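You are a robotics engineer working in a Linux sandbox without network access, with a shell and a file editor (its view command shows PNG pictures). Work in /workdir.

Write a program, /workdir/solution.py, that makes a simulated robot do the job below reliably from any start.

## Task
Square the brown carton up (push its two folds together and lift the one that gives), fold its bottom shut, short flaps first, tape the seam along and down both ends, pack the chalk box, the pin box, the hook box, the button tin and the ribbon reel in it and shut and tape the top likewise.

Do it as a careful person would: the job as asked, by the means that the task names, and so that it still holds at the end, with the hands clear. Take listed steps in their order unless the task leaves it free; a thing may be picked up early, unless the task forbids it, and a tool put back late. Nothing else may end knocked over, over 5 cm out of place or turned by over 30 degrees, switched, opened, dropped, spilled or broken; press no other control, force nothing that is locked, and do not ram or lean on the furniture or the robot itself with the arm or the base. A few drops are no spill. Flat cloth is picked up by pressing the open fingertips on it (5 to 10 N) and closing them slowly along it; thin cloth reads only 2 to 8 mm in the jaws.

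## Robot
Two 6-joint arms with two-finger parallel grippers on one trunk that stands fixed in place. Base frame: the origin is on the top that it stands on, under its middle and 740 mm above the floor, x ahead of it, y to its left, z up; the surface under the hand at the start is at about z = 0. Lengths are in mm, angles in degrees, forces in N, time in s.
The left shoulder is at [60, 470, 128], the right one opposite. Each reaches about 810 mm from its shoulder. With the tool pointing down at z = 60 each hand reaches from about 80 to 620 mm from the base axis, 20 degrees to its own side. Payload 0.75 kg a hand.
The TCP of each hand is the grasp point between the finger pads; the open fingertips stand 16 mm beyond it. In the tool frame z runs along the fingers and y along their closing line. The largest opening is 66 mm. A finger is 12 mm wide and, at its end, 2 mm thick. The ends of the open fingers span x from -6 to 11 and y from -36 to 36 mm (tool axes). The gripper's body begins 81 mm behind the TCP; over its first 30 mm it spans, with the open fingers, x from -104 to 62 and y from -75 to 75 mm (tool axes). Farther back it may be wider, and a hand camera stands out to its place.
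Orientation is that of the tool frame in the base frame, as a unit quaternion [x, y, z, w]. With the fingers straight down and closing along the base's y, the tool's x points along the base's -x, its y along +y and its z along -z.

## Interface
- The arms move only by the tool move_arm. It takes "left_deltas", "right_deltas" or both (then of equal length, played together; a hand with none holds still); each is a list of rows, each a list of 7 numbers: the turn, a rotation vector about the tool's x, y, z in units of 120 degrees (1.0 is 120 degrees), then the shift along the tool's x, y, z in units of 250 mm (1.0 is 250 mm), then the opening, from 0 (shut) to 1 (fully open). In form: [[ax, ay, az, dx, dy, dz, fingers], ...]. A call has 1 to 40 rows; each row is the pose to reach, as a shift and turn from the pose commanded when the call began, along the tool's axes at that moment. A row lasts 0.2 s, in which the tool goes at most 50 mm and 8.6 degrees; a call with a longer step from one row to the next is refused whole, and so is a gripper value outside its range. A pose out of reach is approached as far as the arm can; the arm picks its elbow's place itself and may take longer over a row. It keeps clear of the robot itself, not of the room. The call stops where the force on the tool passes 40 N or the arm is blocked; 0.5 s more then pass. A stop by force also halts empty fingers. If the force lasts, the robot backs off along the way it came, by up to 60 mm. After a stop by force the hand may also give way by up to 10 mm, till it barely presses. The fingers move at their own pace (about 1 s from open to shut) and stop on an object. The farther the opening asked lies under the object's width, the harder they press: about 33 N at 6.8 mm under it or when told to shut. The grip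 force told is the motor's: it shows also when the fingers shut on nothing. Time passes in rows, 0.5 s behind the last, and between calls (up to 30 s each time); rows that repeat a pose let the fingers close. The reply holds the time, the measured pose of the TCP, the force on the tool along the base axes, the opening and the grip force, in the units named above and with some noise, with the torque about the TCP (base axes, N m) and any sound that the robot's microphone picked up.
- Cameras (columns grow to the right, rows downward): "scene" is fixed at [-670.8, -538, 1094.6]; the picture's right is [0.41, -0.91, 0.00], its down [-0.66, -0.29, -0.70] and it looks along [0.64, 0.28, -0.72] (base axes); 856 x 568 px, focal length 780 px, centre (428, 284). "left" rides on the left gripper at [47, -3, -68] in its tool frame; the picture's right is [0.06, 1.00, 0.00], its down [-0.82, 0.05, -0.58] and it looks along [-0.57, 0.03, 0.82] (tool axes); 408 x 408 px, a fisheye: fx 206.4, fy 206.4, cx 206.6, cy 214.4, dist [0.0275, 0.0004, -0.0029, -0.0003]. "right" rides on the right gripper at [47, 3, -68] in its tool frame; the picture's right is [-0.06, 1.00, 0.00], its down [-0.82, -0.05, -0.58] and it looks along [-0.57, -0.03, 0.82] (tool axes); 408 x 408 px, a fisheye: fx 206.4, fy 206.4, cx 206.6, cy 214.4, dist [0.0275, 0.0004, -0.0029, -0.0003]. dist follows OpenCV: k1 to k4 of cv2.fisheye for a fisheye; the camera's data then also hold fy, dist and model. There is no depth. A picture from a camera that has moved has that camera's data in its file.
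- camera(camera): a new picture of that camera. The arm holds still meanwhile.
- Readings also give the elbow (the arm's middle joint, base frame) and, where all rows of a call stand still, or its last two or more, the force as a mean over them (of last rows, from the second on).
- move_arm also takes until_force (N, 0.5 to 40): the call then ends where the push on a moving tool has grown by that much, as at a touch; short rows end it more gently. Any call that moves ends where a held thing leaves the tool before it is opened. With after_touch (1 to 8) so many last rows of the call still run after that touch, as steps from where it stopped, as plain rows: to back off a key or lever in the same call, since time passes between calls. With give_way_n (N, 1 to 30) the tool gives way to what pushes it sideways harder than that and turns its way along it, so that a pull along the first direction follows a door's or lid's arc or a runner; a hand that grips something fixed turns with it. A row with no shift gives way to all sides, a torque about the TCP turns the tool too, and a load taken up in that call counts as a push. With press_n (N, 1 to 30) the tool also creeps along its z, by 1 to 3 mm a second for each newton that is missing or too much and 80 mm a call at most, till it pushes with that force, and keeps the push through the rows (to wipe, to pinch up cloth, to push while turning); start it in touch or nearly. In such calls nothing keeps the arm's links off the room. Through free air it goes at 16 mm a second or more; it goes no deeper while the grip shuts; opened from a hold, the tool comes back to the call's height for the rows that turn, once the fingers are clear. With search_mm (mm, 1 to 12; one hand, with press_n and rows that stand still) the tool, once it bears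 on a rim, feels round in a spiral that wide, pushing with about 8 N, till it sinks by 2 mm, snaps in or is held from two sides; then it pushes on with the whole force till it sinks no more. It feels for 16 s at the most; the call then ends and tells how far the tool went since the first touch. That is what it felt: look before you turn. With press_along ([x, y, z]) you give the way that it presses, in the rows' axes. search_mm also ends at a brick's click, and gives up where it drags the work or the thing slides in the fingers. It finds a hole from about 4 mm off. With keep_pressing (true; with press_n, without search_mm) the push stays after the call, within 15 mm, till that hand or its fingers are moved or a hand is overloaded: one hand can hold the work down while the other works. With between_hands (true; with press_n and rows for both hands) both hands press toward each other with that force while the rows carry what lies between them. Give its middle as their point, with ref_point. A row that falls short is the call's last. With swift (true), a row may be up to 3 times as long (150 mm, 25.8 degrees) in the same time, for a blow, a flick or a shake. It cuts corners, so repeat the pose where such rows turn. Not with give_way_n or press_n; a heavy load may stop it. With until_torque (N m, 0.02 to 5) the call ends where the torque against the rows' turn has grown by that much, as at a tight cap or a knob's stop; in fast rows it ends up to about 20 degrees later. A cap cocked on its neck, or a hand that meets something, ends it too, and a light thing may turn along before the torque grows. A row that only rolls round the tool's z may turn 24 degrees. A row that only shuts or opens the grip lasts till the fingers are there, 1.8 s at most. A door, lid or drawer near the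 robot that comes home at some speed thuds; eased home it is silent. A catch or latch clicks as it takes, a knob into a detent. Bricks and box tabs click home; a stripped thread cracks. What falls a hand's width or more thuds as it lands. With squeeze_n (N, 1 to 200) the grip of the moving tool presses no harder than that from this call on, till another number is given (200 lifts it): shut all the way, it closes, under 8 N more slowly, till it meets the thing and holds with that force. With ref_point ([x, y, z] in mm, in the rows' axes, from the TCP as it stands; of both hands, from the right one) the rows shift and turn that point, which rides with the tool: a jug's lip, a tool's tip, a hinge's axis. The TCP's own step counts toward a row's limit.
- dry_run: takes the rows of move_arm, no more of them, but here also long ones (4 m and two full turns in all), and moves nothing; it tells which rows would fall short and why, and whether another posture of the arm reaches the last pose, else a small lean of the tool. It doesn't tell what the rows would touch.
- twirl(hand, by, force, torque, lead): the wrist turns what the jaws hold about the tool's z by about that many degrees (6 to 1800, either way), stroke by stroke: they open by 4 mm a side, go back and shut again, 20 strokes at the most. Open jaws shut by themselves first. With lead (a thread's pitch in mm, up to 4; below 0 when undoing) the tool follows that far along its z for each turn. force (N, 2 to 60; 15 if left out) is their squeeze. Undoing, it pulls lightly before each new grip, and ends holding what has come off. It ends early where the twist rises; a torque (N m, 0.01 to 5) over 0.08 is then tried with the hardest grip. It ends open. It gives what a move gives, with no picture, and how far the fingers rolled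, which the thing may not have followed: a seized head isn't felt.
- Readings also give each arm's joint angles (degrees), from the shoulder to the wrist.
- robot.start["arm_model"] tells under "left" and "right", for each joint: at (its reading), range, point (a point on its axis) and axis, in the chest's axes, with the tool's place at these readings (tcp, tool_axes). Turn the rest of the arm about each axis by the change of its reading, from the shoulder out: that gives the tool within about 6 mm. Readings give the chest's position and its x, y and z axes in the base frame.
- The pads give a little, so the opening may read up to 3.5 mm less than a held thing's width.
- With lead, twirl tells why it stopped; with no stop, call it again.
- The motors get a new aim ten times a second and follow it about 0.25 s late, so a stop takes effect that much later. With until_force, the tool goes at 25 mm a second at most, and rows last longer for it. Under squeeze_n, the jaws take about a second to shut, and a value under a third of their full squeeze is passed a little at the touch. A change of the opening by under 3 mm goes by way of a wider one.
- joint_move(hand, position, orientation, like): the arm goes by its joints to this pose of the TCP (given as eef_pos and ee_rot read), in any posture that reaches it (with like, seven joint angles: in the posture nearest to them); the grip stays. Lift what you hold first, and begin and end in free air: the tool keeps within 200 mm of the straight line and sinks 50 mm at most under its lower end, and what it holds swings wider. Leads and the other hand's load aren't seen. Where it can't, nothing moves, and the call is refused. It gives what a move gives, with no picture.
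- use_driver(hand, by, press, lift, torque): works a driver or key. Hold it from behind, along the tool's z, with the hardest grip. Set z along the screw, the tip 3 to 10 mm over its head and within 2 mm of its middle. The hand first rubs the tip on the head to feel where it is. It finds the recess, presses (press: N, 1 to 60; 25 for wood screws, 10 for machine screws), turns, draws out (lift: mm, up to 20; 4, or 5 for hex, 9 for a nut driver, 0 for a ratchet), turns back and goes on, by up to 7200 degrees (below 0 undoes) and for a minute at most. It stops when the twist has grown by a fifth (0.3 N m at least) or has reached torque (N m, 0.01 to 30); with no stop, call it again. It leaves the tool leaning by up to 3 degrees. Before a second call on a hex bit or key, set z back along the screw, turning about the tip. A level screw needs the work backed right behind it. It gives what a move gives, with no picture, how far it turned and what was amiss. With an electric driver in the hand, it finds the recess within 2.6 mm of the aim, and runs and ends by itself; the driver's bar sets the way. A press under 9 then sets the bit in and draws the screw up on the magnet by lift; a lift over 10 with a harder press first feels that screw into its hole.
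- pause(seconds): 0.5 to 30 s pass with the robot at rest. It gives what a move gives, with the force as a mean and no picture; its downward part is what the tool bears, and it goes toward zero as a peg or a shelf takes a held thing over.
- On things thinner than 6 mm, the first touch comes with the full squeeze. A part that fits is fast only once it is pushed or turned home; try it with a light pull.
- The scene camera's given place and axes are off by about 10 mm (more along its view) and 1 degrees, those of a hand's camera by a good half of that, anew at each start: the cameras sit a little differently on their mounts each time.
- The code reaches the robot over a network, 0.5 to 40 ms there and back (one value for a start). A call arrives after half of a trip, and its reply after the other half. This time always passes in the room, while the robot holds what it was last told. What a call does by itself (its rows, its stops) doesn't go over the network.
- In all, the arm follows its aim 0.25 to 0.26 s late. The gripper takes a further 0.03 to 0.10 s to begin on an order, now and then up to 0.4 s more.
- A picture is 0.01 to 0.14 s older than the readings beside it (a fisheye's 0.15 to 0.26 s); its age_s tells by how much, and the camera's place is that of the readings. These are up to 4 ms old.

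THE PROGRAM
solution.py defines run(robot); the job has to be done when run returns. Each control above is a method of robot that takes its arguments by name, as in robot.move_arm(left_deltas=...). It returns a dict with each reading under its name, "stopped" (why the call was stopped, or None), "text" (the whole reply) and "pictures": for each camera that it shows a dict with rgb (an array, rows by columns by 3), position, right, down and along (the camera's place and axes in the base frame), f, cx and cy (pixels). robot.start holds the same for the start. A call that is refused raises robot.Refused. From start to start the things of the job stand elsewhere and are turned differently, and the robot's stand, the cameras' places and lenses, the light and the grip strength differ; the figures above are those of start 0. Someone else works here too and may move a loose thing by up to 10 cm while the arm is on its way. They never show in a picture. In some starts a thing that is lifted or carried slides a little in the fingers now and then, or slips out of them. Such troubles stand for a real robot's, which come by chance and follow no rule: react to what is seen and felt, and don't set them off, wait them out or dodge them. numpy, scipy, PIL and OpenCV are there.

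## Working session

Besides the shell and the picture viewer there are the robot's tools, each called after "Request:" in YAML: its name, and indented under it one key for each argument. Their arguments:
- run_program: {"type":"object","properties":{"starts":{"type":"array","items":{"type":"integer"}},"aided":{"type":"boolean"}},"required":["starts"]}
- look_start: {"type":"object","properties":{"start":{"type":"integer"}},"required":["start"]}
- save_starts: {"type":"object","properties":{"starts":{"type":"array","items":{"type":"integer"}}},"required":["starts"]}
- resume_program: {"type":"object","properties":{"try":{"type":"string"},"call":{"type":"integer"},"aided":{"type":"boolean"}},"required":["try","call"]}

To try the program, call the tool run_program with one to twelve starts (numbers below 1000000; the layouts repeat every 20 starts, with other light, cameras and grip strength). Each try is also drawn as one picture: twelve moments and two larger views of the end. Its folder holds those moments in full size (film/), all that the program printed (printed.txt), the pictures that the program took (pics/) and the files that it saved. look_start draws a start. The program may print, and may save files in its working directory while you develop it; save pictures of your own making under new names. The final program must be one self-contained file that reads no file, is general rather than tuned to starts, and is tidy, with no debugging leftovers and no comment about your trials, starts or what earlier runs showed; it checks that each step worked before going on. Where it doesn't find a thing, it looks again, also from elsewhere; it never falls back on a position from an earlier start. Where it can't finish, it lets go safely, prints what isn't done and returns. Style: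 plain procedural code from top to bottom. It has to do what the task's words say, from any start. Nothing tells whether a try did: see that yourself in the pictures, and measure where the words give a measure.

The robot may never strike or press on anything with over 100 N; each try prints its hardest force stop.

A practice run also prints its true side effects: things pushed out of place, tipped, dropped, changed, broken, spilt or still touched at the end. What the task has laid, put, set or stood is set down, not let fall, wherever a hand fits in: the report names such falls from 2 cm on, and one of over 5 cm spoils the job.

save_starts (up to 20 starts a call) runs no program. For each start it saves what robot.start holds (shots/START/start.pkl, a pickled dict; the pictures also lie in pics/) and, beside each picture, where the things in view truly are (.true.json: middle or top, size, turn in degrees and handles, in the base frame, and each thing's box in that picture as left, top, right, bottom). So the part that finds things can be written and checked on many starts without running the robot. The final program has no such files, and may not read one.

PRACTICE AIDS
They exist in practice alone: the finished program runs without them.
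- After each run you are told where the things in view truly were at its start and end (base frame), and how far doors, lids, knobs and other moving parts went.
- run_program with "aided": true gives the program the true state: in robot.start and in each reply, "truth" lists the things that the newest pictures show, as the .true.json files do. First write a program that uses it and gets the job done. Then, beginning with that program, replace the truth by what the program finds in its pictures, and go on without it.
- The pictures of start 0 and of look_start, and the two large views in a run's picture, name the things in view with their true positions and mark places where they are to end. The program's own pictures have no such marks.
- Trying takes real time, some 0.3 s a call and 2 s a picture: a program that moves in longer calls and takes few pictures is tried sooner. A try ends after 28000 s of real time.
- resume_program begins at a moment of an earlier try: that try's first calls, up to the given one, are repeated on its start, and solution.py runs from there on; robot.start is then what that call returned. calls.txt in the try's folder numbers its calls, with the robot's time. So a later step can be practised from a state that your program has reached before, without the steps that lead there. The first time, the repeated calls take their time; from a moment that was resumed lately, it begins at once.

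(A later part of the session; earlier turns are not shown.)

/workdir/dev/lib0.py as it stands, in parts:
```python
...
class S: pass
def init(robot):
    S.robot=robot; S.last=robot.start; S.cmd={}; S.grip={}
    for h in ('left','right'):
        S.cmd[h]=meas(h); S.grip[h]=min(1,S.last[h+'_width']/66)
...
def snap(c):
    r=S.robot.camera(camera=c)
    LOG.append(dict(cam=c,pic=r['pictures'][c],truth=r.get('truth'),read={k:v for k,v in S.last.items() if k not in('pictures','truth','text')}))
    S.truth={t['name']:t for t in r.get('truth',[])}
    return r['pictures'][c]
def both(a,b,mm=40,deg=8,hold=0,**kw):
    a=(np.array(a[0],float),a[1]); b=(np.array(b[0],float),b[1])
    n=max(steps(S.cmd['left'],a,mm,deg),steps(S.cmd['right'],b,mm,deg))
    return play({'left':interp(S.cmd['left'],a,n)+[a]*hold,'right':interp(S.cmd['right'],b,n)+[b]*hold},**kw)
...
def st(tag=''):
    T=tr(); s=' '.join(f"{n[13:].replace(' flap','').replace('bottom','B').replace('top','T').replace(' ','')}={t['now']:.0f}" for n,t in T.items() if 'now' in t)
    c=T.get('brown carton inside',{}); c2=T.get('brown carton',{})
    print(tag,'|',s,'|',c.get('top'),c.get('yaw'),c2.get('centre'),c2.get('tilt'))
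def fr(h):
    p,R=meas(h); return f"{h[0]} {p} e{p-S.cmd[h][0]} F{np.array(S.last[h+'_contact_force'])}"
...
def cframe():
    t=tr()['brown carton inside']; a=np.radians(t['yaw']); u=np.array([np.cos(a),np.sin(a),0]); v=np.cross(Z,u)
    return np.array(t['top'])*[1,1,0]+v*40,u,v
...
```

```bash
cd /workdir && ls dev runs && cat dev/lib0.py
```

```text
dev:
a.png
e1.py
e2.py
e3.py
e4.py
e5.py
e6.py
e7.py
lay.py
lib0.py
m0.png
m1.png
m2.png
m3.png
mont.py
sheet.py

runs:
002_start1
003_start0
004_start0
005_start1
005_start10
005_start11
005_start12
005_start13
005_start14
005_start16
005_start18
005_start4
005_start7
005_start8
005_start9
006_start8
007_start8
008_start8
009_start11
010_start11
011_start11
012_start11
013_start11
014_start9
import numpy as np, cv2, pickle, time
from scipy.spatial.transform import Rotation as Rot
np.set_printoptions(precision=1, suppress=True, linewidth=200)
def unit(v):
    v=np.asarray(v,float); return v/np.linalg.norm(v)
def frame(z,x):
    z=unit(z); x=np.asarray(x,float); x=unit(x-z*(x@z)); return np.column_stack([x,np.cross(z,x),z])
def rot(axis,deg): return Rot.from_rotvec(unit(axis)*np.radians(deg)).as_matrix()
DOWN=frame([0,0,-1],[-1,0,0])
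class S: pass
def init(robot):
    S.robot=robot; S.last=robot.start; S.cmd={}; S.grip={}
    for h in ('left','right'):
        S.cmd[h]=meas(h); S.grip[h]=min(1,S.last[h+'_width']/66)
def meas(h):
    return np.array(S.last[h+'_eef_pos'],float), Rot.from_quat(S.last[h+'_ee_rot']).as_matrix()
def interp(a,b,n):
    rv=Rot.from_matrix(a[1].T@b[1]).as_rotvec()
    return [(a[0]+(b[0]-a[0])*k/n, a[1]@Rot.from_rotvec(rv*k/n).as_matrix()) for k in range(1,n+1)]
def steps(a,b,mm=30,deg=7):
    return max(1,int(np.ceil(max(np.linalg.norm(b[0]-a[0])/mm, np.degrees(Rot.from_matrix(a[1].T@b[1]).magnitude())/deg))))
def play(paths,**kw):
    n=max(len(p) for p in paths.values())
    paths={h:p+[p[-1]]*(n-len(p)) for h,p in paths.items()}
    for i in range(0,n,40):
        args={}
        for h,p in paths.items():
            p0,R0=S.cmd[h]; rows=[]
            for q in p[i:i+40]:
                g=q[2] if len(q)>2 else S.grip[h]
                rows.append([float(v) for v in list(np.degrees(Rot.from_matrix(R0.T@q[1]).as_rotvec())/120)+list(R0.T@(q[0]-p0)/250)+[g]])
            args[h+'_deltas']=rows
        S.last=S.robot.move_arm(**args,**kw)
        for h,p in paths.items():
            q=p[i:i+40][-1]; S.cmd[h]=(q[0],q[1]); S.grip[h]=args[h+'_deltas'][-1][6]
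        if S.last['stopped']:
            (0 if 'as much as was asked' in S.last['stopped'] else print('STOPPED',S.last['stopped'][:110]))
            for h in paths: S.cmd[h]=meas(h)
            return False
    return True
def go(h,p,R=None,g=None,mm=30,deg=7,hold=0,**kw):
    b=(np.array(p,float),S.cmd[h][1] if R is None else R)
    if g is not None: S.grip[h]=g
    path=interp(S.cmd[h],b,steps(S.cmd[h],b,mm,deg))+[b]*hold
    return play({h:path},**kw)
def rep(h,tag=''):
    p,R=meas(h); c=S.cmd[h]
    print(tag,h,'t',S.last['time_s'],'cmd',c[0],'err',p-c[0],'rot',np.degrees(Rot.from_matrix(R@c[1].T).as_rotvec()),'F',S.last[h+'_contact_force'],'w',S.last[h+'_width'],'q',S.last[h+'_joint angles'])
L1=np.hypot(60,300); L2=300.; L3=199.7; A0=np.degrees(np.arctan2(60,300))
LO=np.array([-175,-104,2,-175,-105,-175.]); HI=np.array([175,70,178,175,126,175.])
def shoulder(h): return np.array([60,470 if h=='left' else -470,128.])
def ik(h,p,R,ref=None):
    s=-1 if h=='left' else 1
    w=np.array(p)-R[:,2]*L3-shoulder(h); d=np.linalg.norm(w)
    if d>L1+L2-0.5: return None
    az=np.degrees(np.arctan2(w[1],w[0])); pol=np.degrees(np.arctan2(np.hypot(w[0],w[1]),w[2]))
    a=np.degrees(np.arccos(np.clip((L1*L1+d*d-L2*L2)/(2*L1*d),-1,1))); b=np.degrees(np.arccos(np.clip((L2*L2+d*d-L1*L1)/(2*L2*d),-1,1)))
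    q2=pol-a-A0; q4=pol+b-q2
    F=rot([0,0,1],az)@rot([0,1,0],q2+q4)
    M=F.T@R
    out=[]
    for sg in (1,-1):
        q6=sg*np.degrees(np.arccos(np.clip(M[2,2],-1,1)))
        q5=np.degrees(np.arctan2(sg*M[1,2],sg*M[0,2])); q7=np.degrees(np.arctan2(sg*M[2,1],-sg*M[2,0]))
        out.append(np.array([s*az,q2,q4,s*q5,q6,s*q7]))
    if ref is None: return out[0]
    return min(out,key=lambda q:np.abs(q-ref).sum())
LOG=[]
def snap(c):
    r=S.robot.camera(camera=c)
    LOG.append(dict(cam=c,pic=r['pictures'][c],truth=r.get('truth'),read={k:v for k,v in S.last.items() if k not in('pictures','truth','text')}))
    S.truth={t['name']:t for t in r.get('truth',[])}
    return r['pictures'][c]
def both(a,b,mm=40,deg=8,hold=0,**kw):
    a=(np.array(a[0],float),a[1]); b=(np.array(b[0],float),b[1])
    n=max(steps(S.cmd['left'],a,mm,deg),steps(S.cmd['right'],b,mm,deg))
    return play({'left':interp(S.cmd['left'],a,n)+[a]*hold,'right':interp(S.cmd['right'],b,n)+[b]*hold},**kw)
def tr(): return {t['name']:t for t in S.last.get('truth',[])}
def st(tag=''):
    T=tr(); s=' '.join(f"{n[13:].replace(' flap','').replace('bottom','B').replace('top','T').replace(' ','')}={t['now']:.0f}" for n,t in T.items() if 'now' in t)
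    c=T.get('brown carton inside',{}); c2=T.get('brown carton',{})
    print(tag,'|',s,'|',c.get('top'),c.get('yaw'),c2.get('centre'),c2.get('tilt'))
def fr(h):
    p,R=meas(h); return f"{h[0]} {p} e{p-S.cmd[h][0]} F{np.array(S.last[h+'_contact_force'])}"
Z=np.array([0,0,1.])
STD=('time_s','left_eef','left_ee_','left_con','left_ft','left_wid','left_grip','left_joint','left_elb','right_eef','right_ee_','right_con','right_ft','right_wid','right_grip','right_joint','right_elb','chest','left_mean','right_mean','stops so far','stopped in','left joints','right joints')
def extra(r=None):
    r=r or S.last
    return ' // '.join(l for l in r['text'].split('\n') if not l.startswith(STD))
def dry(h,poses):
    p0,R0=S.cmd[h]
    rows=[[float(v) for v in list(np.degrees(Rot.from_matrix(R0.T@q[1]).as_rotvec())/120)+list(R0.T@(q[0]-p0)/250)+[S.grip[h]]] for q in poses]
    return S.robot.dry_run(**{h+'_deltas':rows})
def fk(h,q):
    s=-1 if h=='left' else 1
    A=rot([0,0,1],s*q[0])@rot([0,1,0],q[1]); F=A@rot([0,1,0],q[2]); R=F@rot([0,0,1],s*q[3])@rot([0,1,0],q[4])@rot([0,0,1],s*q[5])
    return shoulder(h)+A@[60,0,300]+F[:,2]*L2+R[:,2]*L3,R
def joints(h): q=S.last[h+'_joint angles']; return np.array(q[:2]+q[3:],float)
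def jpath(h,p,R,mm=40,deg=7.5,start=None,q1=None):
    a=start or S.cmd[h]
    q0=ik(h,a[0],a[1],joints(h))
    if q0 is None: q0=joints(h)
    if q1 is None: q1=ik(h,p,R)
    assert q1 is not None and (q1>LO).all() and (q1<HI).all(),(h,p,q1)
    n=1
    while True:
        P=[a]+[fk(h,q0+(q1-q0)*k/n) for k in range(1,n+1)]
        if all(steps(x,y,mm,deg)==1 for x,y in zip(P,P[1:])): return P[1:]
        n+=1
def jgo(h,p,R,hold=0,**kw):
    P=jpath(h,np.array(p,float),R); return play({h:P+P[-1:]*hold},**kw)
def jboth(a,b,hold=0):
    P=jpath('left',np.array(a[0],float),a[1]); Q=jpath('right',np.array(b[0],float),b[1]); return play({'left':P+P[-1:]*hold,'right':Q+Q[-1:]*hold})
_play=play
def play(paths,**kw):
    ok=_play(paths,**kw)
    e=extra()
    if e: print('  note:',e[:300])
    for h in paths:
        if h+' hand out of reach' in e: S.cmd[h]=meas(h)
    return ok
def cframe():
    t=tr()['brown carton inside']; a=np.radians(t['yaw']); u=np.array([np.cos(a),np.sin(a),0]); v=np.cross(Z,u)
    return np.array(t['top'])*[1,1,0]+v*40,u,v
def touch(h,d,dist=50,f=4):
    ok=go(h,S.cmd[h][0]+unit(d)*dist,mm=5,until_force=f); return meas(h)[0]
def tilted(d,deg,x): return frame(unit(d)*np.sin(np.radians(deg))-Z*np.cos(np.radians(deg)),x)
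```

```bash
cd /workdir && cat dev/e7.py && cat shots/9/*.true.json | head -c 5000
```

```text
def run(robot):
    init(robot)
    c,u,v=cframe(); m=c+40*u
    R=rot(Z,60)@DOWN
    jgo('left',[250,250,250],DOWN)
    jgo('right',m+Z*60,R); p=touch('right',-Z,60)
    go('right',p-Z*1,hold=2)
    go('right',[192,-135,p[2]-5],rot(Z,-6)@R,mm=15,hold=2); print(fr('right')); st()
    go('right',S.cmd['right'][0]+Z*120); jgo('right',[220,-380,150],DOWN)
    c,u,v=cframe()
    fl=c-110*u; frr=c+261*u; hinge=c+110*u
    RL=tilted(u,25,-v); RR=tilted(-u,15,-v)
    S.grip['left']=0; S.grip['right']=0.8
    off=RR[:,1]*np.sign(RR[:,1]@u)*26.5+RR[:,2]*16
    pl=fl-u*12-RL[:,2]*16; pr=frr+u*12-off
    jboth((pl+Z*100,RL),(pr+Z*100,RR))
    both((pl+Z*20,RL),(pr+Z*20,RR),hold=2)
    pl[2]=touch('left',-Z)[2]-4
    pr[2]=touch('right',-Z)[2]+0
    both((pl,RL),(pr,RR),hold=2); print(fr('left'),fr('right'))
    pl=pl+u*14; pr=pr-u*22
    for k in range(9):
        both((pl,RL),(pr,RR),mm=5,hold=2); print(fr('left'),fr('right')); st()
        pl=pl+u*3; pr=pr-u*3+Z*1
    snap('scene')cat: 'shots/9/*.true.json': No such file or directory
```

View /workdir/start0/pics/000_scene.png

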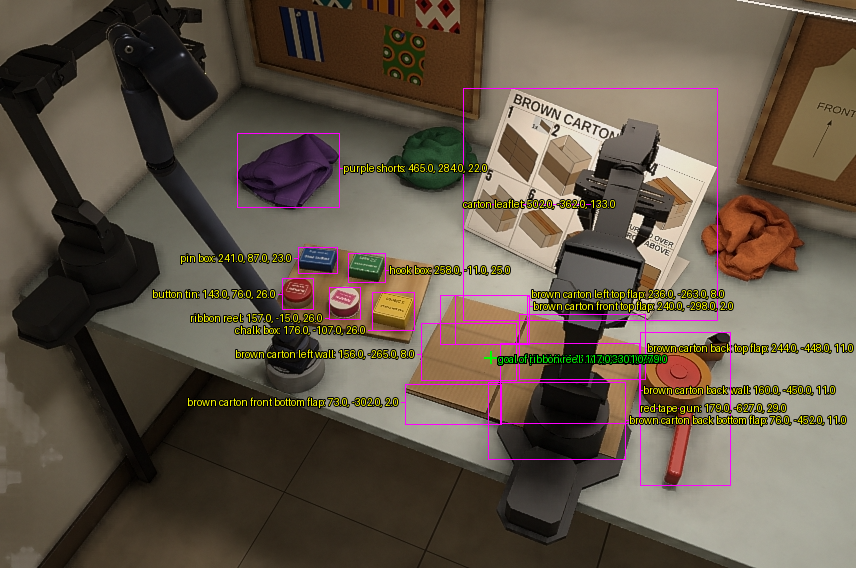

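```bash
cd /workdir && cat runs/014_start9/calls.txt | head -30; cat runs/014_start9/printed.txt | cut -c1-220 | head -30; python3 - <<'E'
import json,glob
f=sorted(glob.glob('shots/9/pics/*.true.json'))
print(f)
for t in json.load(open(f[-1])) if isinstance(json.load(open(f[-1])),list) else json.load(open(f[-1])).items(): print(t)
E
```

```text
1 2.0 s move_arm
2 4.4 s move_arm
3 6.7 s move_arm
4 7.8 s move_arm
5 11.4 s move_arm
6 12.7 s move_arm
7 14.9 s move_arm
8 17.0 s move_arm
9 18.2 s move_arm
10 20.1 s move_arm
11 22.4 s move_arm
12 23.6 s move_arm
13 25.5 s move_arm
14 26.6 s move_arm
15 27.8 s move_arm
16 28.9 s move_arm
17 29.9 s move_arm
18 31.6 s move_arm
19 33.4 s move_arm
20 35.1 s move_arm
21 36.8 s move_arm
22 36.9 s camera
r [ 195.4 -138.    28. ] e[ 3.4 -3.   4.5] F[-1.6 -9.1 14.8]
 | leftwall=2 frontB=0 frontT=0 leftB=0 leftT=0 backwall=178 backB=0 backT=0 | [154.0, -101.0, 79.0] -91.0 [193.0, -102.0, 2.0] 0
  note: right hand out of reach, approached as far as the arm can: row 3 (row 3: the arm would meet the robot's body; short by 7.0 mm and 0.0 degrees)
l [196.7  25.4  17.1] e[ 0.5 -1.6  4.1] F[-0.2  1.9  5.7] r [ 192.4 -351.3   21.3] e[ 2.8  1.9 -0.2] F[2.5 1.6 0.6]
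l [199.2  16.3  17.2] e[3.2 3.3 4.2] F[-1.9 11.   9.2] r [ 190.7 -338.6   21.3] e[ 0.7 -7.4 -0.2] F[ -4.4 -16.8  18.9]
 | leftwall=2 backwall=178 leftT=0 leftB=0 backT=0 backB=0 frontT=0 frontB=0 | [155.0, -98.0, 79.0] -91.0 [194.0, -99.0, 2.0] 0
l [199.7  15.9  17.3] e[3.8 5.9 4.3] F[-2.9 16.7 11.4] r [ 190.7 -338.1   21.2] e[ 0.7 -9.9 -1.3] F[ -3.3 -20.2  20.2]
 | leftwall=2 backwall=178 leftT=0 leftB=0 backT=0 backB=0 frontT=0 frontB=0 | [155.0, -98.0, 79.0] -92.0 [195.0, -99.0, 2.0] 0
l [200.4  15.8  17.3] e[4.5 8.8 4.3] F[-3.7 21.7 15.6] r [ 190.7 -338.1   21.2] e[  0.6 -12.9  -2.3] F[ -5.9 -24.5  23.1]
 | leftwall=2 backwall=178 leftT=0 leftB=0 backT=0 backB=0 frontT=0 frontB=0 | [155.0, -98.0, 79.0] -92.0 [195.0, -99.0, 2.0] 0
l [204.5  15.5  17.1] e[ 8.7 11.5  4.1] F[-3.  28.7 19.3] r [ 190.8 -337.2   21. ] e[  0.7 -15.   -3.5] F[ -5.8 -30.   24.7]
 | leftwall=2 backwall=178 leftT=0 leftB=0 backT=0 backB=0 frontT=0 frontB=0 | [158.0, -97.0, 79.0] -92.0 [198.0, -99.0, 2.0] 0
STOPPED stopped in row 3 (right hand): the force on the tool passed its limit at 43 N (the readings are from after the
l [207.2  15.2  17.3] e[0. 0. 0.] F[-1.2  5.5  6.1] r [ 190.9 -335.    22.1] e[0. 0. 0.] F[-3.1 -5.4  3.5]
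 | leftwall=2 backwall=178 leftT=0 backT=0 leftB=0 backB=0 frontT=0 frontB=0 | [160.0, -98.0, 79.0] -93.0 [200.0, -99.0, 2.0] 0
STOPPED stopped in row 6 (left hand): the force on the tool passed its limit at 41 N (the readings are from after the 
l [209.9  15.8  17.4] e[0. 0. 0.] F[-0.4  2.9  4. ] r [ 192.1 -338.4   20.8] e[0. 0. 0.] F[-0.7 -5.6  0.4]
 | leftwall=2 backwall=178 leftT=0 leftB=0 backT=0 backB=0 frontT=0 frontB=0 | [162.0, -97.0, 79.0] -93.0 [202.0, -99.0, 2.0] 0
STOPPED stopped in row 7 (left hand): the force on the tool passed its limit at 43 N (the readings are from after the 
l [212.8  15.7  17.2] e[0. 0. 0.] F[-1.4  3.5  4.3] r [ 192.8 -338.2   20.8] e[0. 0. 0.] F[ 0.1 -4.8  0. ]
 | leftwall=2 backwall=178 leftT=0 leftB=0 backT=0 backB=0 frontT=0 frontB=0 | [165.0, -97.0, 79.0] -93.0 [204.0, -99.0, 2.0] 0
STOPPED stopped in row 6 (left hand): the force on the tool passed its limit at 44 N (the readings are from after the 
l [215.9  15.5  17.4] e[0. 0. 0.] F[0.5 3.8 4. ] r [ 193.1 -337.8   20.7] e[0. 0. 0.] F[-1.2 -5.1  0.6]
 | leftwall=2 backwall=178 leftT=0 leftB=0 backT=0 backB=0 frontT=0 frontB=0 | [167.0, -96.0, 79.0] -94.0 [206.0, -99.0, 2.0] 0
STOPPED stopped in row 7 (left hand): the force on the tool passed its limit at 47 N (the readings are from after the 
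l [218.2  15.8  17.4] e[0. 0. 0.] F[-1.4  3.5  4. ] r [ 193.3 -337.4   20.2] e[0. 0. 0.] F[ 0.1 -4.1  0.5]
 | leftwall=2 backwall=178 leftT=0 leftB=0 backT=0 backB=0 frontT=0 frontB=0 | [168.0, -96.0, 79.0] -94.0 [208.0, -99.0, 2.0] 0
['shots/9/pics/000_left.true.json', 'shots/9/pics/000_right.true.json', 'shots/9/pics/000_scene.true.json']
('time_s', 0.0)
('things', [{'name': 'brown carton', 'centre': [139.0, -283.0, 2.0], 'size': [220.0, 91.0, 4.0], 'yaw': -84.0, 'tilt': 0, 'foot_top_z': [0.0, 4.0], 'box': [462, 242, 552, 297]}, {'name': 'chalk box', 'centre': [246.0, 290.0, 26.0], 'size': [62.0, 55.0, 28.0], 'yaw': -115.0, 'tilt': 0, 'foot_top_z': [12.0, 40.0], 'box': [208, 372, 256, 419]}, {'name': 'brown carton inside', 'top': [99.0, -287.0, 79.0], 'size': [208.0, 138.0], 'yaw': -84.0}, {'name': 'pin box', 'centre': [89.0, 158.0, 23.0], 'size': [66.0, 42.0, 22.0], 'yaw': -108.0, 'tilt': 0, 'foot_top_z': [12.0, 34.0], 'box': [333, 386, 381, 429]}, {'name': 'hook box', 'centre': [126.0, 251.0, 25.0], 'size': [60.0, 45.0, 25.0], 'yaw': -112.0, 'tilt': 0, 'foot_top_z': [12.0, 37.0], 'box': [274, 407, 320, 451]}, {'name': 'button tin', 'centre': [178.0, 117.0, 26.0], 'size': [56.0, 56.0, 28.0], 'yaw': -111.0, 'tilt': 0, 'foot_top_z': [12.0, 40.0], 'box': [323, 338, 357, 374]}, {'name': 'ribbon reel', 'centre': [214.0, 202.0, 26.0], 'size': [56.0, 56.0, 28.0], 'yaw': -121.0, 'tilt': 0, 'foot_top_z': [12.0, 40.0], 'box': [269, 355, 306, 393]}, {'name': 'carton leaflet', 'centre': [420.0, -295.0, 133.0], 'size': [420.0, 193.0, 265.0], 'yaw': -90.0, 'tilt': 0, 'foot_top_z': [0.0, 265.0], 'box': [303, 0, 523, 249]}, {'name': 'green t-shirt', 'centre': [583.0, 54.0, 29.0], 'corners': [[485.0, 61.0, 36.0], [588.0, -44.0, 6.0], [689.0, 27.0, 2.0], [618.0, 150.0, 2.0]], 'top_z':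 91.0, 'box': [180, 166, 278, 257]}, {'name': 'brown carton left top flap', 'centre': [215.0, -241.0, 8.0], 'handles': [[244.0, -238.0, 8.0]], 'moves': 'turns', 'axis': [-0.1, 0.99, -0.03], 'pivot': [177.0, -244.0, 8.0], 'now': 0.0, 'shut_open': [90.0, 0.0], 'box': [433, 201, 512, 268]}, {'name': 'brown carton front top flap', 'centre': [222.0, -275.0, 2.0], 'handles': [[252.0, -272.0, 2.0]], 'moves': 'turns', 'axis': [0.1, -1.0, 0.0], 'pivot': [184.0, -279.0, 2.0], 'now': 0.0, 'shut_open': [90.0, 0.0], 'box': [432, 201, 511, 269]}, {'name': 'trimmings board', 'centre': [168.0, 222.0, 6.0], 'size': [270.0, 200.0, 12.0], 'yaw': -111.0, 'tilt': 0, 'foot_top_z': [0.0, 12.0], 'box': [206, 329, 396, 492]}, {'name': 'brown carton back top flap', 'centre': [237.0, -424.0, 11.0], 'handles': [[267.0, -421.0, 11.0]], 'moves': 'turns', 'axis': [-0.1, 1.0, 0.0], 'pivot': [199.0, -428.0, 11.0], 'now': 0.0, 'shut_open': [90.0, 0.0], 'box': [481, 147, 570, 217]}, {'name': 'purple shorts', 'centre': [415.0, 334.0, 22.0], 'corners': [[323.0, 266.0, 12.0], [522.0, 267.0, 3.0], [469.0, 427.0, 7.0], [363.0, 438.0, 5.0]], 'top_z': 69.0, 'box': [90, 293, 219, 412]}, {'name': 'brown carton left wall', 'centre': [135.0, -249.0, 8.0], 'moves': 'turns', 'axis': [-1.0, -0.1, 0.0], 'pivot': [143.0, -323.0, 9.0], 'now': 2.0, 'shut_open': [90.0, 0.0], 'box': [463, 220, 549, 294]}, {'name': 'brown carton back wall', 'centre': [154.0, -433.0, 11.0], 'moves': 'turns', 'axis': [-1.0, -0.1, 0.0], 'pivot': [165.0, -542.0, 9.0], 'now': 178.0, 'shut_open': [90.0, 0.0], 'box': [511, 156, 592, 243]}])
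```

```bash
cd /workdir && cat > dev/e8.py <<'E'
def run(robot):
    init(robot)
    c,u,v=cframe()
    pl,RL=S.cmd['left']; pr,RR=S.cmd['right']; S.grip['left']=0; S.grip['right']=0.8
    pl=pl-Z*3
    pl=pl+u*22; pr=pr-u*27+Z*2.5
    both((pl,RL),(pr,RR),mm=5,hold=2); print(fr('left'),fr('right')); st()
    for k in range(10):
        pr=pr+Z*3-u*0.5
        both((pl,RL),(pr,RR),mm=5,hold=1); print(fr('left'),fr('right')); st()
    snap('scene')
E
cat dev/lib0.py dev/e8.py > solution.py
```

```text
(no output)
```

Request:
resume_program:
  try: "runs/014_start9"
  call: 12
  aided: true

```text
start 9: the program ran to its end; ended at 33 s after 12 calls; force stops 1, the hardest at 40 N; side effects: carton is still touched; picture: runs/015_start9/film.png
truly, at the start (base frame, mm): brown carton middle [139.0, -283.0, 2.0], turned -84.0 degrees; chalk box middle [246.0, 290.0, 26.0], turned -115.0 degrees; brown carton inside top [99.0, -287.0, 79.0], turned -84.0 degrees; pin box middle [89.0, 158.0, 23.0], turned -108.0 degrees; hook box middle [126.0, 251.0, 25.0], turned -112.0 degrees; button tin middle [178.0, 117.0, 26.0], turned -111.0 degrees; ribbon reel middle [214.0, 202.0, 26.0], turned -121.0 degrees; carton leaflet middle [420.0, -295.0, 133.0], turned -90.0 degrees; green t-shirt middle [583.0, 54.0, 29.0]; brown carton left top flap middle [215.0, -241.0, 8.0], turned to 0.0 degrees (shut 90.0, open 0.0); brown carton front top flap middle [222.0, -275.0, 2.0], turned to 0.0 degrees (shut 90.0, open 0.0); trimmings board middle [168.0, 222.0, 6.0], turned -111.0 degrees; brown carton back top flap middle [237.0, -424.0, 11.0], turned to 0.0 degrees (shut 90.0, open 0.0); purple shorts middle [415.0, 334.0, 22.0]; brown carton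 left wall middle [135.0, -249.0, 8.0], turned to 2.0 degrees (shut 90.0, open 0.0); brown carton back wall middle [154.0, -433.0, 11.0], turned to 178.0 degrees (shut 90.0, open 0.0)
truly, at the end (base frame, mm): brown carton middle [194.0, -108.0, 2.0], turned -91.0 degrees; chalk box middle [246.0, 290.0, 26.0], turned -115.0 degrees; brown carton inside top [154.0, -107.0, 79.0], turned -91.0 degrees; pin box middle [89.0, 158.0, 23.0], turned -108.0 degrees; hook box middle [126.0, 251.0, 25.0], turned -112.0 degrees; button tin middle [178.0, 117.0, 26.0], turned -111.0 degrees; ribbon reel middle [214.0, 202.0, 26.0], turned -121.0 degrees; brown carton left wall middle [194.0, -73.0, 8.0], turned to 2.0 degrees (shut 90.0, open 0.0); brown carton back wall middle [191.0, -258.0, 11.0], turned to 178.0 degrees (shut 90.0, open 0.0); brown carton left top flap middle [274.0, -74.0, 8.0], turned to 0.0 degrees (shut 90.0, open 0.0); brown carton left bottom flap middle [114.0, -71.0, 8.0], turned to 0.0 degrees (shut 90.0, open 0.0); brown carton back bottom flap middle [107.0, -256.0, 11.0], turned to 0.0 degrees (shut 90.0, open 0.0); brown carton back top flap middle [275.0, -259.0, 11.0], turned to 0.0 degrees (shut 90.0, open 0.0); brown carton front top flap middle [277.0, -110.0, 2.0], turned to 0.1 degrees (shut 90.0, open 0.0); brown carton front bottom flap middle [110.0, -106.0, 2.0], turned to 0.2 degrees (shut 90.0, open 0.0); trimmings board middle [168.0, 222.0, 6.0], turned -111.0 degrees
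truly, parts that move: brown carton left top flap turns from 90 (shut) to 0 (open) degrees: 0 at the start, 0 to 0 on the way, 0 at the end; brown carton front top flap turns from 90 (shut) to 0 (open) degrees: 0 at the start, 0 to 0.1 on the way, 0.1 at the end; brown carton back top flap turns from 90 (shut) to 0 (open) degrees: 0 at the start, 0 to 0 on the way, 0 at the end; brown carton left wall turns from 90 (shut) to 0 (open) degrees: 2 at the start, 2 to 2 on the way, 2 at the end; brown carton back wall turns from 90 (shut) to 0 (open) degrees: 178 at the start, 178 to 178 on the way, 178 at the end; brown carton left bottom flap turns from 90 (shut) to 0 (open) degrees: 0 at the start, 0 to 0 on the way, 0 at the end; brown carton front bottom flap turns from 90 (shut) to 0 (open) degrees: 0 at the start, 0 to 0.2 on the way, 0.2 at the end; brown carton back bottom flap turns from 90 (shut) to 0 (open) degrees: 0 at the start, 0 to 0 on the way, 0 at the end
-104.0, 79.0] -91.0 [194.0, -104.0, 2.0] 0
l [198.7   9.5  17.9] e[3.  5.7 3.7] F[-1.7 10.8  8.4] r [ 187.4 -328.1   51.7] e[-3.8 -3.7 -2.8] F[-2.4 -1.5 -0.6]
 | backwall=178 leftwall=2 leftT=0 backB=0 backT=0 leftB=0 frontT=0 frontB=0 | [154.0, -106.0, 79.0] -91.0 [194.0, -107.0, 2.0] 0
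l [198.7   9.3  17.8] e[3.  5.5 3.6] F[-2.5  9.9  9.2] r [ 187.6 -327.1   54.1] e[-3.6 -3.2 -3.4] F[-1.1  0.1 -1.5]
 | backwall=178 leftwall=2 leftT=0 backB=0 backT=0 leftB=0 frontT=0 frontB=0 | [154.0, -106.0, 79.0] -91.0 [194.0, -107.0, 2.0] 0
l [198.8   9.2  17.8] e[3.1 5.4 3.6] F[-1.6  8.8  8.1] r [ 187.5 -327.1   56.2] e[-3.7 -3.7 -4.3] F[ 0.8  0.6 -1.7]
 | backwall=178 leftwall=2 leftT=0 backB=0 backT=0 leftB=0 frontT=0 frontB=0 | [154.0, -107.0, 79.0] -91.0 [194.0, -107.0, 2.0] 0
l [198.7   9.1  17.8] e[3.  5.3 3.6] F[-1.7  8.7  9.2] r [ 187.3 -326.5   59.7] e[-3.9 -3.6 -3.8] F[ 0.5 -0.2 -2.2]
 | backwall=178 leftwall=2 leftT=0 backB=0 backT=0 leftB=0 frontT=0 frontB=0 | [154.0, -107.0, 79.0] -91.0 [194.0, -107.0, 2.0] 0
l [198.7   9.1  17.7] e[3.  5.3 3.5] F[-1.6  7.2  7.4] r [ 187.8 -325.7   62.6] e[-3.4 -3.3 -3.9] F[ 0.1  0.4 -2.1]
 | backwall=178 leftwall=2 leftT=0 backB=0 leftB=0 backT=0 frontT=0 frontB=0 | [154.0, -107.0, 79.0] -91.0 [194.0, -107.0, 2.0] 0
l [198.7   9.   17.7] e[3.  5.2 3.5] F[-0.7  7.5  7.4] r [ 188.3 -324.9   65.9] e[-2.9 -3.  -3.6] F[-0.6  1.  -2.5]
 | leftwall=2 backwall=178 leftT=0 backB=0 leftB=0 backT=0 frontT=0 frontB=0 | [154.0, -107.0, 79.0] -91.0 [194.0, -108.0, 2.0] 0
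l [198.7   8.9  17.7] e[3.  5.1 3.5] F[-0.5  7.3  6.9] r [ 188.1 -324.8   68. ] e[-3.1 -3.4 -4.5] F[ 1.2  0.5 -3.5]
 | leftwall=2 backwall=178 leftT=0 backB=0 leftB=0 backT=0 frontT=0 frontB=0 | [154.0, -107.0, 79.0] -91.0 [194.0, -108.0, 2.0] 0
l [198.8   8.8  17.7] e[3.1 5.  3.5] F[0.  6.6 7.9] r [ 188.1 -323.4   70.9] e[-3.1 -2.5 -4.6] F[-0.4  0.4 -2.3]
 | leftwall=2 backwall=178 leftT=0 backB=0 leftB=0 backT=0 frontT=0 frontB=0 | [154.0, -107.0, 79.0] -91.0 [194.0, -108.0, 2.0] 0
l [198.8   8.7  17.6] e[3.1 4.9 3.4] F[-0.5  7.3  8.2] r [ 187.6 -323.3   74.2] e[-3.6 -2.9 -4.3] F[ 0.3 -0.3 -2. ]
 | leftwall=2 backwall=178 leftT=0 leftB=0 backB=0 backT=0 frontT=0 frontB=0 | [154.0, -107.0, 79.0] -91.0 [194.0, -108.0, 2.0] 0
l [198.8   8.6  17.6] e[3.1 4.8 3.4] F[-0.8  6.5  7.5] r [ 187.7 -323.3   77.5] e[-3.6 -3.4 -4. ] F[ 1.   0.1 -1.7]
 | leftwall=2 backwall=178 leftT=0 leftB=0 backB=0 backT=0 frontT=0 frontB=0 | [154.0, -107.0, 79.0] -91.0 [194.0, -108.0, 2.0] 0
```

```bash
cd /workdir && head -5 runs/015_start9/printed.txt | cut -c1-400; cat > dev/e8.py <<'E'
def run(robot):
    init(robot)
    c,u,v=cframe()
    pl,RL=S.cmd['left']; pr,RR=S.cmd['right']; S.grip['left']=0; S.grip['right']=0.8
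    pl=pl-Z*3
    pl=pl+u*14; pr=pr-u*16+Z*3
    for k in range(8):
        both((pl,RL),(pr,RR),mm=5,hold=1); print(fr('left'),fr('right'))
        if S.last['right_contact_force'][1]<-20: break
        pl=pl+u*2; pr=pr-u*1.5+Z*0.5
    st()
    for k in range(8):
        pr=pr+Z*4-u*0.5
        both((pl,RL),(pr,RR),mm=5,hold=1); print(fr('left'),fr('right')); st()
    snap('scene')
E
cat dev/lib0.py dev/e8.py > solution.py
```

```text
STOPPED stopped in row 6 (left hand): the force on the tool passed its limit at 40 N (the readings are from after the 
l [198.4  16.3  18.9] e[0. 0. 0.] F[ 0.  -1.1 -0.1] r [ 189.7 -336.5   48.5] e[0. 0. 0.] F[ 1.7  0.6 -1. ]
 | backwall=178 leftwall=2 leftT=0 backT=0 backB=0 leftB=0 frontT=0 frontB=0 | [154.0, -104.0, 79.0] -91.0 [194.0, -104.0, 2.0] 0
l [198.7   9.5  17.9] e[3.  5.7 3.7] F[-1.7 10.8  8.4] r [ 187.4 -328.1   51.7] e[-3.8 -3.7 -2.8] F[-2.4 -1.5 -0.6]
 | backwall=178 leftwall=2 leftT=0 backB=0 backT=0 leftB=0 frontT=0 frontB=0 | [154.0, -106.0, 79.0] -91.0 [194.0, -107.0, 2.0] 0
```

Request:
resume_program:
  try: "runs/014_start9"
  call: 12
  aided: true

```text
start 9: the program ran to its end; ended at 38 s after 17 calls; force stops 1, the hardest at 40 N; side effects: carton is still touched; picture: runs/016_start9/film.png
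truly, at the start (base frame, mm): brown carton middle [139.0, -283.0, 2.0], turned -84.0 degrees; chalk box middle [246.0, 290.0, 26.0], turned -115.0 degrees; brown carton inside top [99.0, -287.0, 79.0], turned -84.0 degrees; pin box middle [89.0, 158.0, 23.0], turned -108.0 degrees; hook box middle [126.0, 251.0, 25.0], turned -112.0 degrees; button tin middle [178.0, 117.0, 26.0], turned -111.0 degrees; ribbon reel middle [214.0, 202.0, 26.0], turned -121.0 degrees; carton leaflet middle [420.0, -295.0, 133.0], turned -90.0 degrees; green t-shirt middle [583.0, 54.0, 29.0]; brown carton left top flap middle [215.0, -241.0, 8.0], turned to 0.0 degrees (shut 90.0, open 0.0); brown carton front top flap middle [222.0, -275.0, 2.0], turned to 0.0 degrees (shut 90.0, open 0.0); trimmings board middle [168.0, 222.0, 6.0], turned -111.0 degrees; brown carton back top flap middle [237.0, -424.0, 11.0], turned to 0.0 degrees (shut 90.0, open 0.0); purple shorts middle [415.0, 334.0, 22.0]; brown carton left wall middle [135.0, -249.0, 8.0], turned to 2.0 degrees (shut 90.0, open 0.0); brown carton back wall middle [154.0, -433.0, 11.0], turned to 178.0 degrees (shut 90.0, open 0.0)
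truly, at the end (base frame, mm): brown carton middle [193.0, -117.0, 2.0], turned -91.0 degrees; chalk box middle [246.0, 290.0, 26.0], turned -115.0 degrees; brown carton inside top [154.0, -116.0, 79.0], turned -91.0 degrees; pin box middle [89.0, 158.0, 23.0], turned -108.0 degrees; hook box middle [126.0, 251.0, 25.0], turned -112.0 degrees; button tin middle [178.0, 117.0, 26.0], turned -111.0 degrees; ribbon reel middle [214.0, 202.0, 26.0], turned -121.0 degrees; brown carton left wall middle [194.0, -82.0, 8.0], turned to 2.0 degrees (shut 90.0, open 0.0); brown carton back wall middle [191.0, -267.0, 11.0], turned to 178.0 degrees (shut 90.0, open 0.0); brown carton left top flap middle [274.0, -83.0, 8.0], turned to 0.0 degrees (shut 90.0, open 0.0); brown carton left bottom flap middle [114.0, -81.0, 8.0], turned to 0.0 degrees (shut 90.0, open 0.0); brown carton back bottom flap middle [107.0, -266.0, 11.0], turned to 0.0 degrees (shut 90.0, open 0.0); brown carton back top flap middle [275.0, -268.0, 11.0], turned to 0.0 degrees (shut 90.0, open 0.0); brown carton front top flap middle [277.0, -118.0, 2.0], turned to 0.1 degrees (shut 90.0, open 0.0); brown carton front bottom flap middle [109.0, -116.0, 2.0], turned to 0.2 degrees (shut 90.0, open 0.0); trimmings board middle [168.0, 222.0, 6.0], turned -111.0 degrees
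truly, parts that move: brown carton left top flap turns from 90 (shut) to 0 (open) degrees: 0 at the start, 0 to 0 on the way, 0 at the end; brown carton front top flap turns from 90 (shut) to 0 (open) degrees: 0 at the start, 0 to 0.1 on the way, 0.1 at the end; brown carton back top flap turns from 90 (shut) to 0 (open) degrees: 0 at the start, 0 to 0 on the way, 0 at the end; brown carton left wall turns from 90 (shut) to 0 (open) degrees: 2 at the start, 2 to 2 on the way, 2 at the end; brown carton back wall turns from 90 (shut) to 0 (open) degrees: 178 at the start, 178 to 178 on the way, 178 at the end; brown carton right bottom flap turns from 90 (shut) to 0 (open) degrees: -0 at the start, -0 to -0 on the way, -0 at the end; brown carton left bottom flap turns from 90 (shut) to 0 (open) degrees: 0 at the start, 0 to 0 on the way, 0 at the end; brown carton back bottom flap turns from 90 (shut) to 0 (open) degrees: 0 at the start, 0 to 0 on the way, 0 at the end
 F[-1.4  8.5  6.5] r [ 187.6 -331.4   52.3] e[-3.5 -3.  -2.2] F[-0.8 -1.9 -0.4]
l [198.2   5.5  18. ] e[2.6 5.7 3.8] F[-1.   8.3  6.2] r [ 186.5 -330.1   52.4] e[-4.6 -3.2 -2.6] F[-1.5 -1.4 -0.5]
l [198.5   2.6  18. ] e[2.9 4.8 3.8] F[-1.7  9.5  5.8] r [ 187.4 -328.1   52.6] e[-3.8 -2.7 -2.9] F[-1.1 -1.5  1. ]
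 | backwall=178 leftwall=2 rightB=-0 backB=0 leftT=0 backT=0 leftB=0 frontT=0 frontB=0 | [154.0, -113.0, 79.0] -91.0 [193.0, -114.0, 2.0] 0
l [198.7   0.3  18. ] e[3.1 4.5 3.8] F[-1.5  8.2  6.7] r [ 187.6 -325.9   55. ] e[-3.6 -2.5 -5. ] F[ 0.3  0.4 -2.9]
 | backwall=178 leftwall=2 rightB=-0 backB=0 leftT=0 backT=0 leftB=0 frontT=0 frontB=0 | [154.0, -116.0, 79.0] -91.0 [193.0, -116.0, 2.0] 0
l [198.7   0.2  18. ] e[3.1 4.4 3.8] F[-1.   8.1  5.7] r [ 187.3 -326.    59.2] e[-3.9 -3.1 -4.8] F[ 0.3 -0.4 -3. ]
 | backwall=178 leftwall=2 rightB=-0 backB=0 leftT=0 backT=0 leftB=0 frontT=0 frontB=0 | [154.0, -116.0, 79.0] -91.0 [193.0, -116.0, 2.0] 0
l [198.7  -0.   18. ] e[3.1 4.2 3.8] F[-1.4  7.7  5.5] r [ 187.6 -325.2   63.5] e[-3.6 -2.8 -4.5] F[-0.2 -0.3 -2.2]
 | backwall=178 leftwall=2 rightB=-0 backB=0 leftT=0 backT=0 leftB=0 frontT=0 frontB=0 | [154.0, -116.0, 79.0] -91.0 [193.0, -116.0, 2.0] 0
l [198.7  -0.1  18. ] e[3.1 4.1 3.8] F[-1.3  6.6  5.7] r [ 187.6 -325.2   67.1] e[-3.6 -3.3 -4.9] F[-0.3  0.4 -2.6]
 | backwall=178 leftwall=2 rightB=-0 leftT=0 backB=0 backT=0 leftB=0 frontT=0 frontB=0 | [154.0, -116.0, 79.0] -91.0 [193.0, -117.0, 2.0] 0
l [198.9  -0.3  17.9] e[3.3 3.9 3.7] F[-1.3  5.9  4.8] r [ 187.4 -323.8   70.9] e[-3.8 -2.4 -5.1] F[-0.1  0.2 -2.2]
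 | backwall=178 leftwall=2 rightB=-0 leftT=0 backB=0 backT=0 leftB=0 frontT=0 frontB=0 | [154.0, -116.0, 79.0] -91.0 [193.0, -117.0, 2.0] 0
l [198.9  -0.4  17.9] e[3.3 3.8 3.7] F[-0.8  5.7  5. ] r [ 187.4 -323.9   74. ] e[-3.8 -3.  -6. ] F[ 0.7  0.1 -2.2]
 | backwall=178 leftwall=2 rightB=-0 leftT=0 backB=0 leftB=0 backT=0 frontT=0 frontB=0 | [154.0, -116.0, 79.0] -91.0 [193.0, -117.0, 2.0] 0
l [198.9  -0.5  17.9] e[3.3 3.7 3.7] F[-1.   5.7  3.7] r [ 188.6 -322.4   78.5] e[-2.6 -2.  -5.5] F[ 0.9  0.4 -2. ]
 | leftwall=2 backwall=178 rightB=-0 leftT=0 backB=0 leftB=0 backT=0 frontT=0 frontB=0 | [154.0, -116.0, 79.0] -91.0 [193.0, -117.0, 2.0] 0
l [198.9  -0.6  17.9] e[3.3 3.6 3.7] F[-0.1  5.1  4.6] r [ 188.5 -322.3   82.6] e[-2.8 -2.4 -5.4] F[-0.6  0.1 -1.9]
 | leftwall=2 backwall=178 leftT=0 rightB=-0 leftB=0 backB=0 backT=0 frontT=0 frontB=0 | [154.0, -116.0, 79.0] -91.0 [193.0, -117.0, 2.0] 0
```

```bash
cd /workdir && head -9 runs/016_start9/printed.txt | cut -c1-300; ls runs/016_start9 runs/016_start9/film; cat runs/016_start9/calls.txt | tail -20 | head -12
```

```text
STOPPED stopped in row 5 (left hand): the force on the tool passed its limit at 40 N (the readings are from after the 
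l [197.9  20.2  18.3] e[0. 0. 0.] F[ 0.  -1.  -0.2] r [ 189.  -341.9   48.8] e[0. 0. 0.] F[ 1.1  0.2 -0.6]
l [197.6  14.2  17.8] e[1.8 4.4 3.6] F[-0.7  7.8  5. ] r [ 187.  -337.3   49.5] e[-4.  -2.9 -3. ] F[-2.4 -1.5 -0.2]
l [197.8  12.5  17.9] e[2.  4.7 3.7] F[-1.3  8.3  6.3] r [ 188.2 -336.2   50.6] e[-2.8 -3.3 -2.4] F[-2.6 -1.2 -0.9]
l [197.9  11.2  17.9] e[2.1 5.4 3.7] F[-1.7  8.8  7.1] r [ 186.9 -335.1   50.7] e[-4.2 -3.7 -2.8] F[-1.4 -1.9 -0.3]
l [198.2   9.6  17.8] e[2.5 5.8 3.6] F[-1.5  8.5  6.4] r [ 187.1 -333.8   50.9] e[-4.  -3.9 -3.1] F[-2.7 -1.7 -0.6]
l [198.3   6.6  17.9] e[2.6 4.8 3.7] F[-1.4  8.5  6.5] r [ 187.6 -331.4   52.3] e[-3.5 -3.  -2.2] F[-0.8 -1.9 -0.4]
l [198.2   5.5  18. ] e[2.6 5.7 3.8] F[-1.   8.3  6.2] r [ 186.5 -330.1   52.4] e[-4.6 -3.2 -2.6] F[-1.5 -1.4 -0.5]
l [198.5   2.6  18. ] e[2.9 4.8 3.8] F[-1.7  9.5  5.8] r [ 187.4 -328.1   52.6] e[-3.8 -2.7 -2.9] F[-1.1 -1.5  1. ]
runs/016_start9:
calls.txt
film
film.png
pics
printed.txt
solution.py

runs/016_start9/film:
00_21s.png
01_21s.png
02_26s.png
03_26s.png
04_32s.png
05_32s.png
06_38s.png
07_38s.png
08_38s.png
09_38s.png
10_38s.png
11_38s.png
10 20.1 s move_arm
11 22.4 s move_arm
12 21.7 s move_arm
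13 23.1 s move_arm
14 24.5 s move_arm
15 25.4 s move_arm
16 26.4 s move_arm
17 27.3 s move_arm
18 28.2 s move_arm
19 29.2 s move_arm
20 30.1 s move_arm
21 31.0 s move_arm
```

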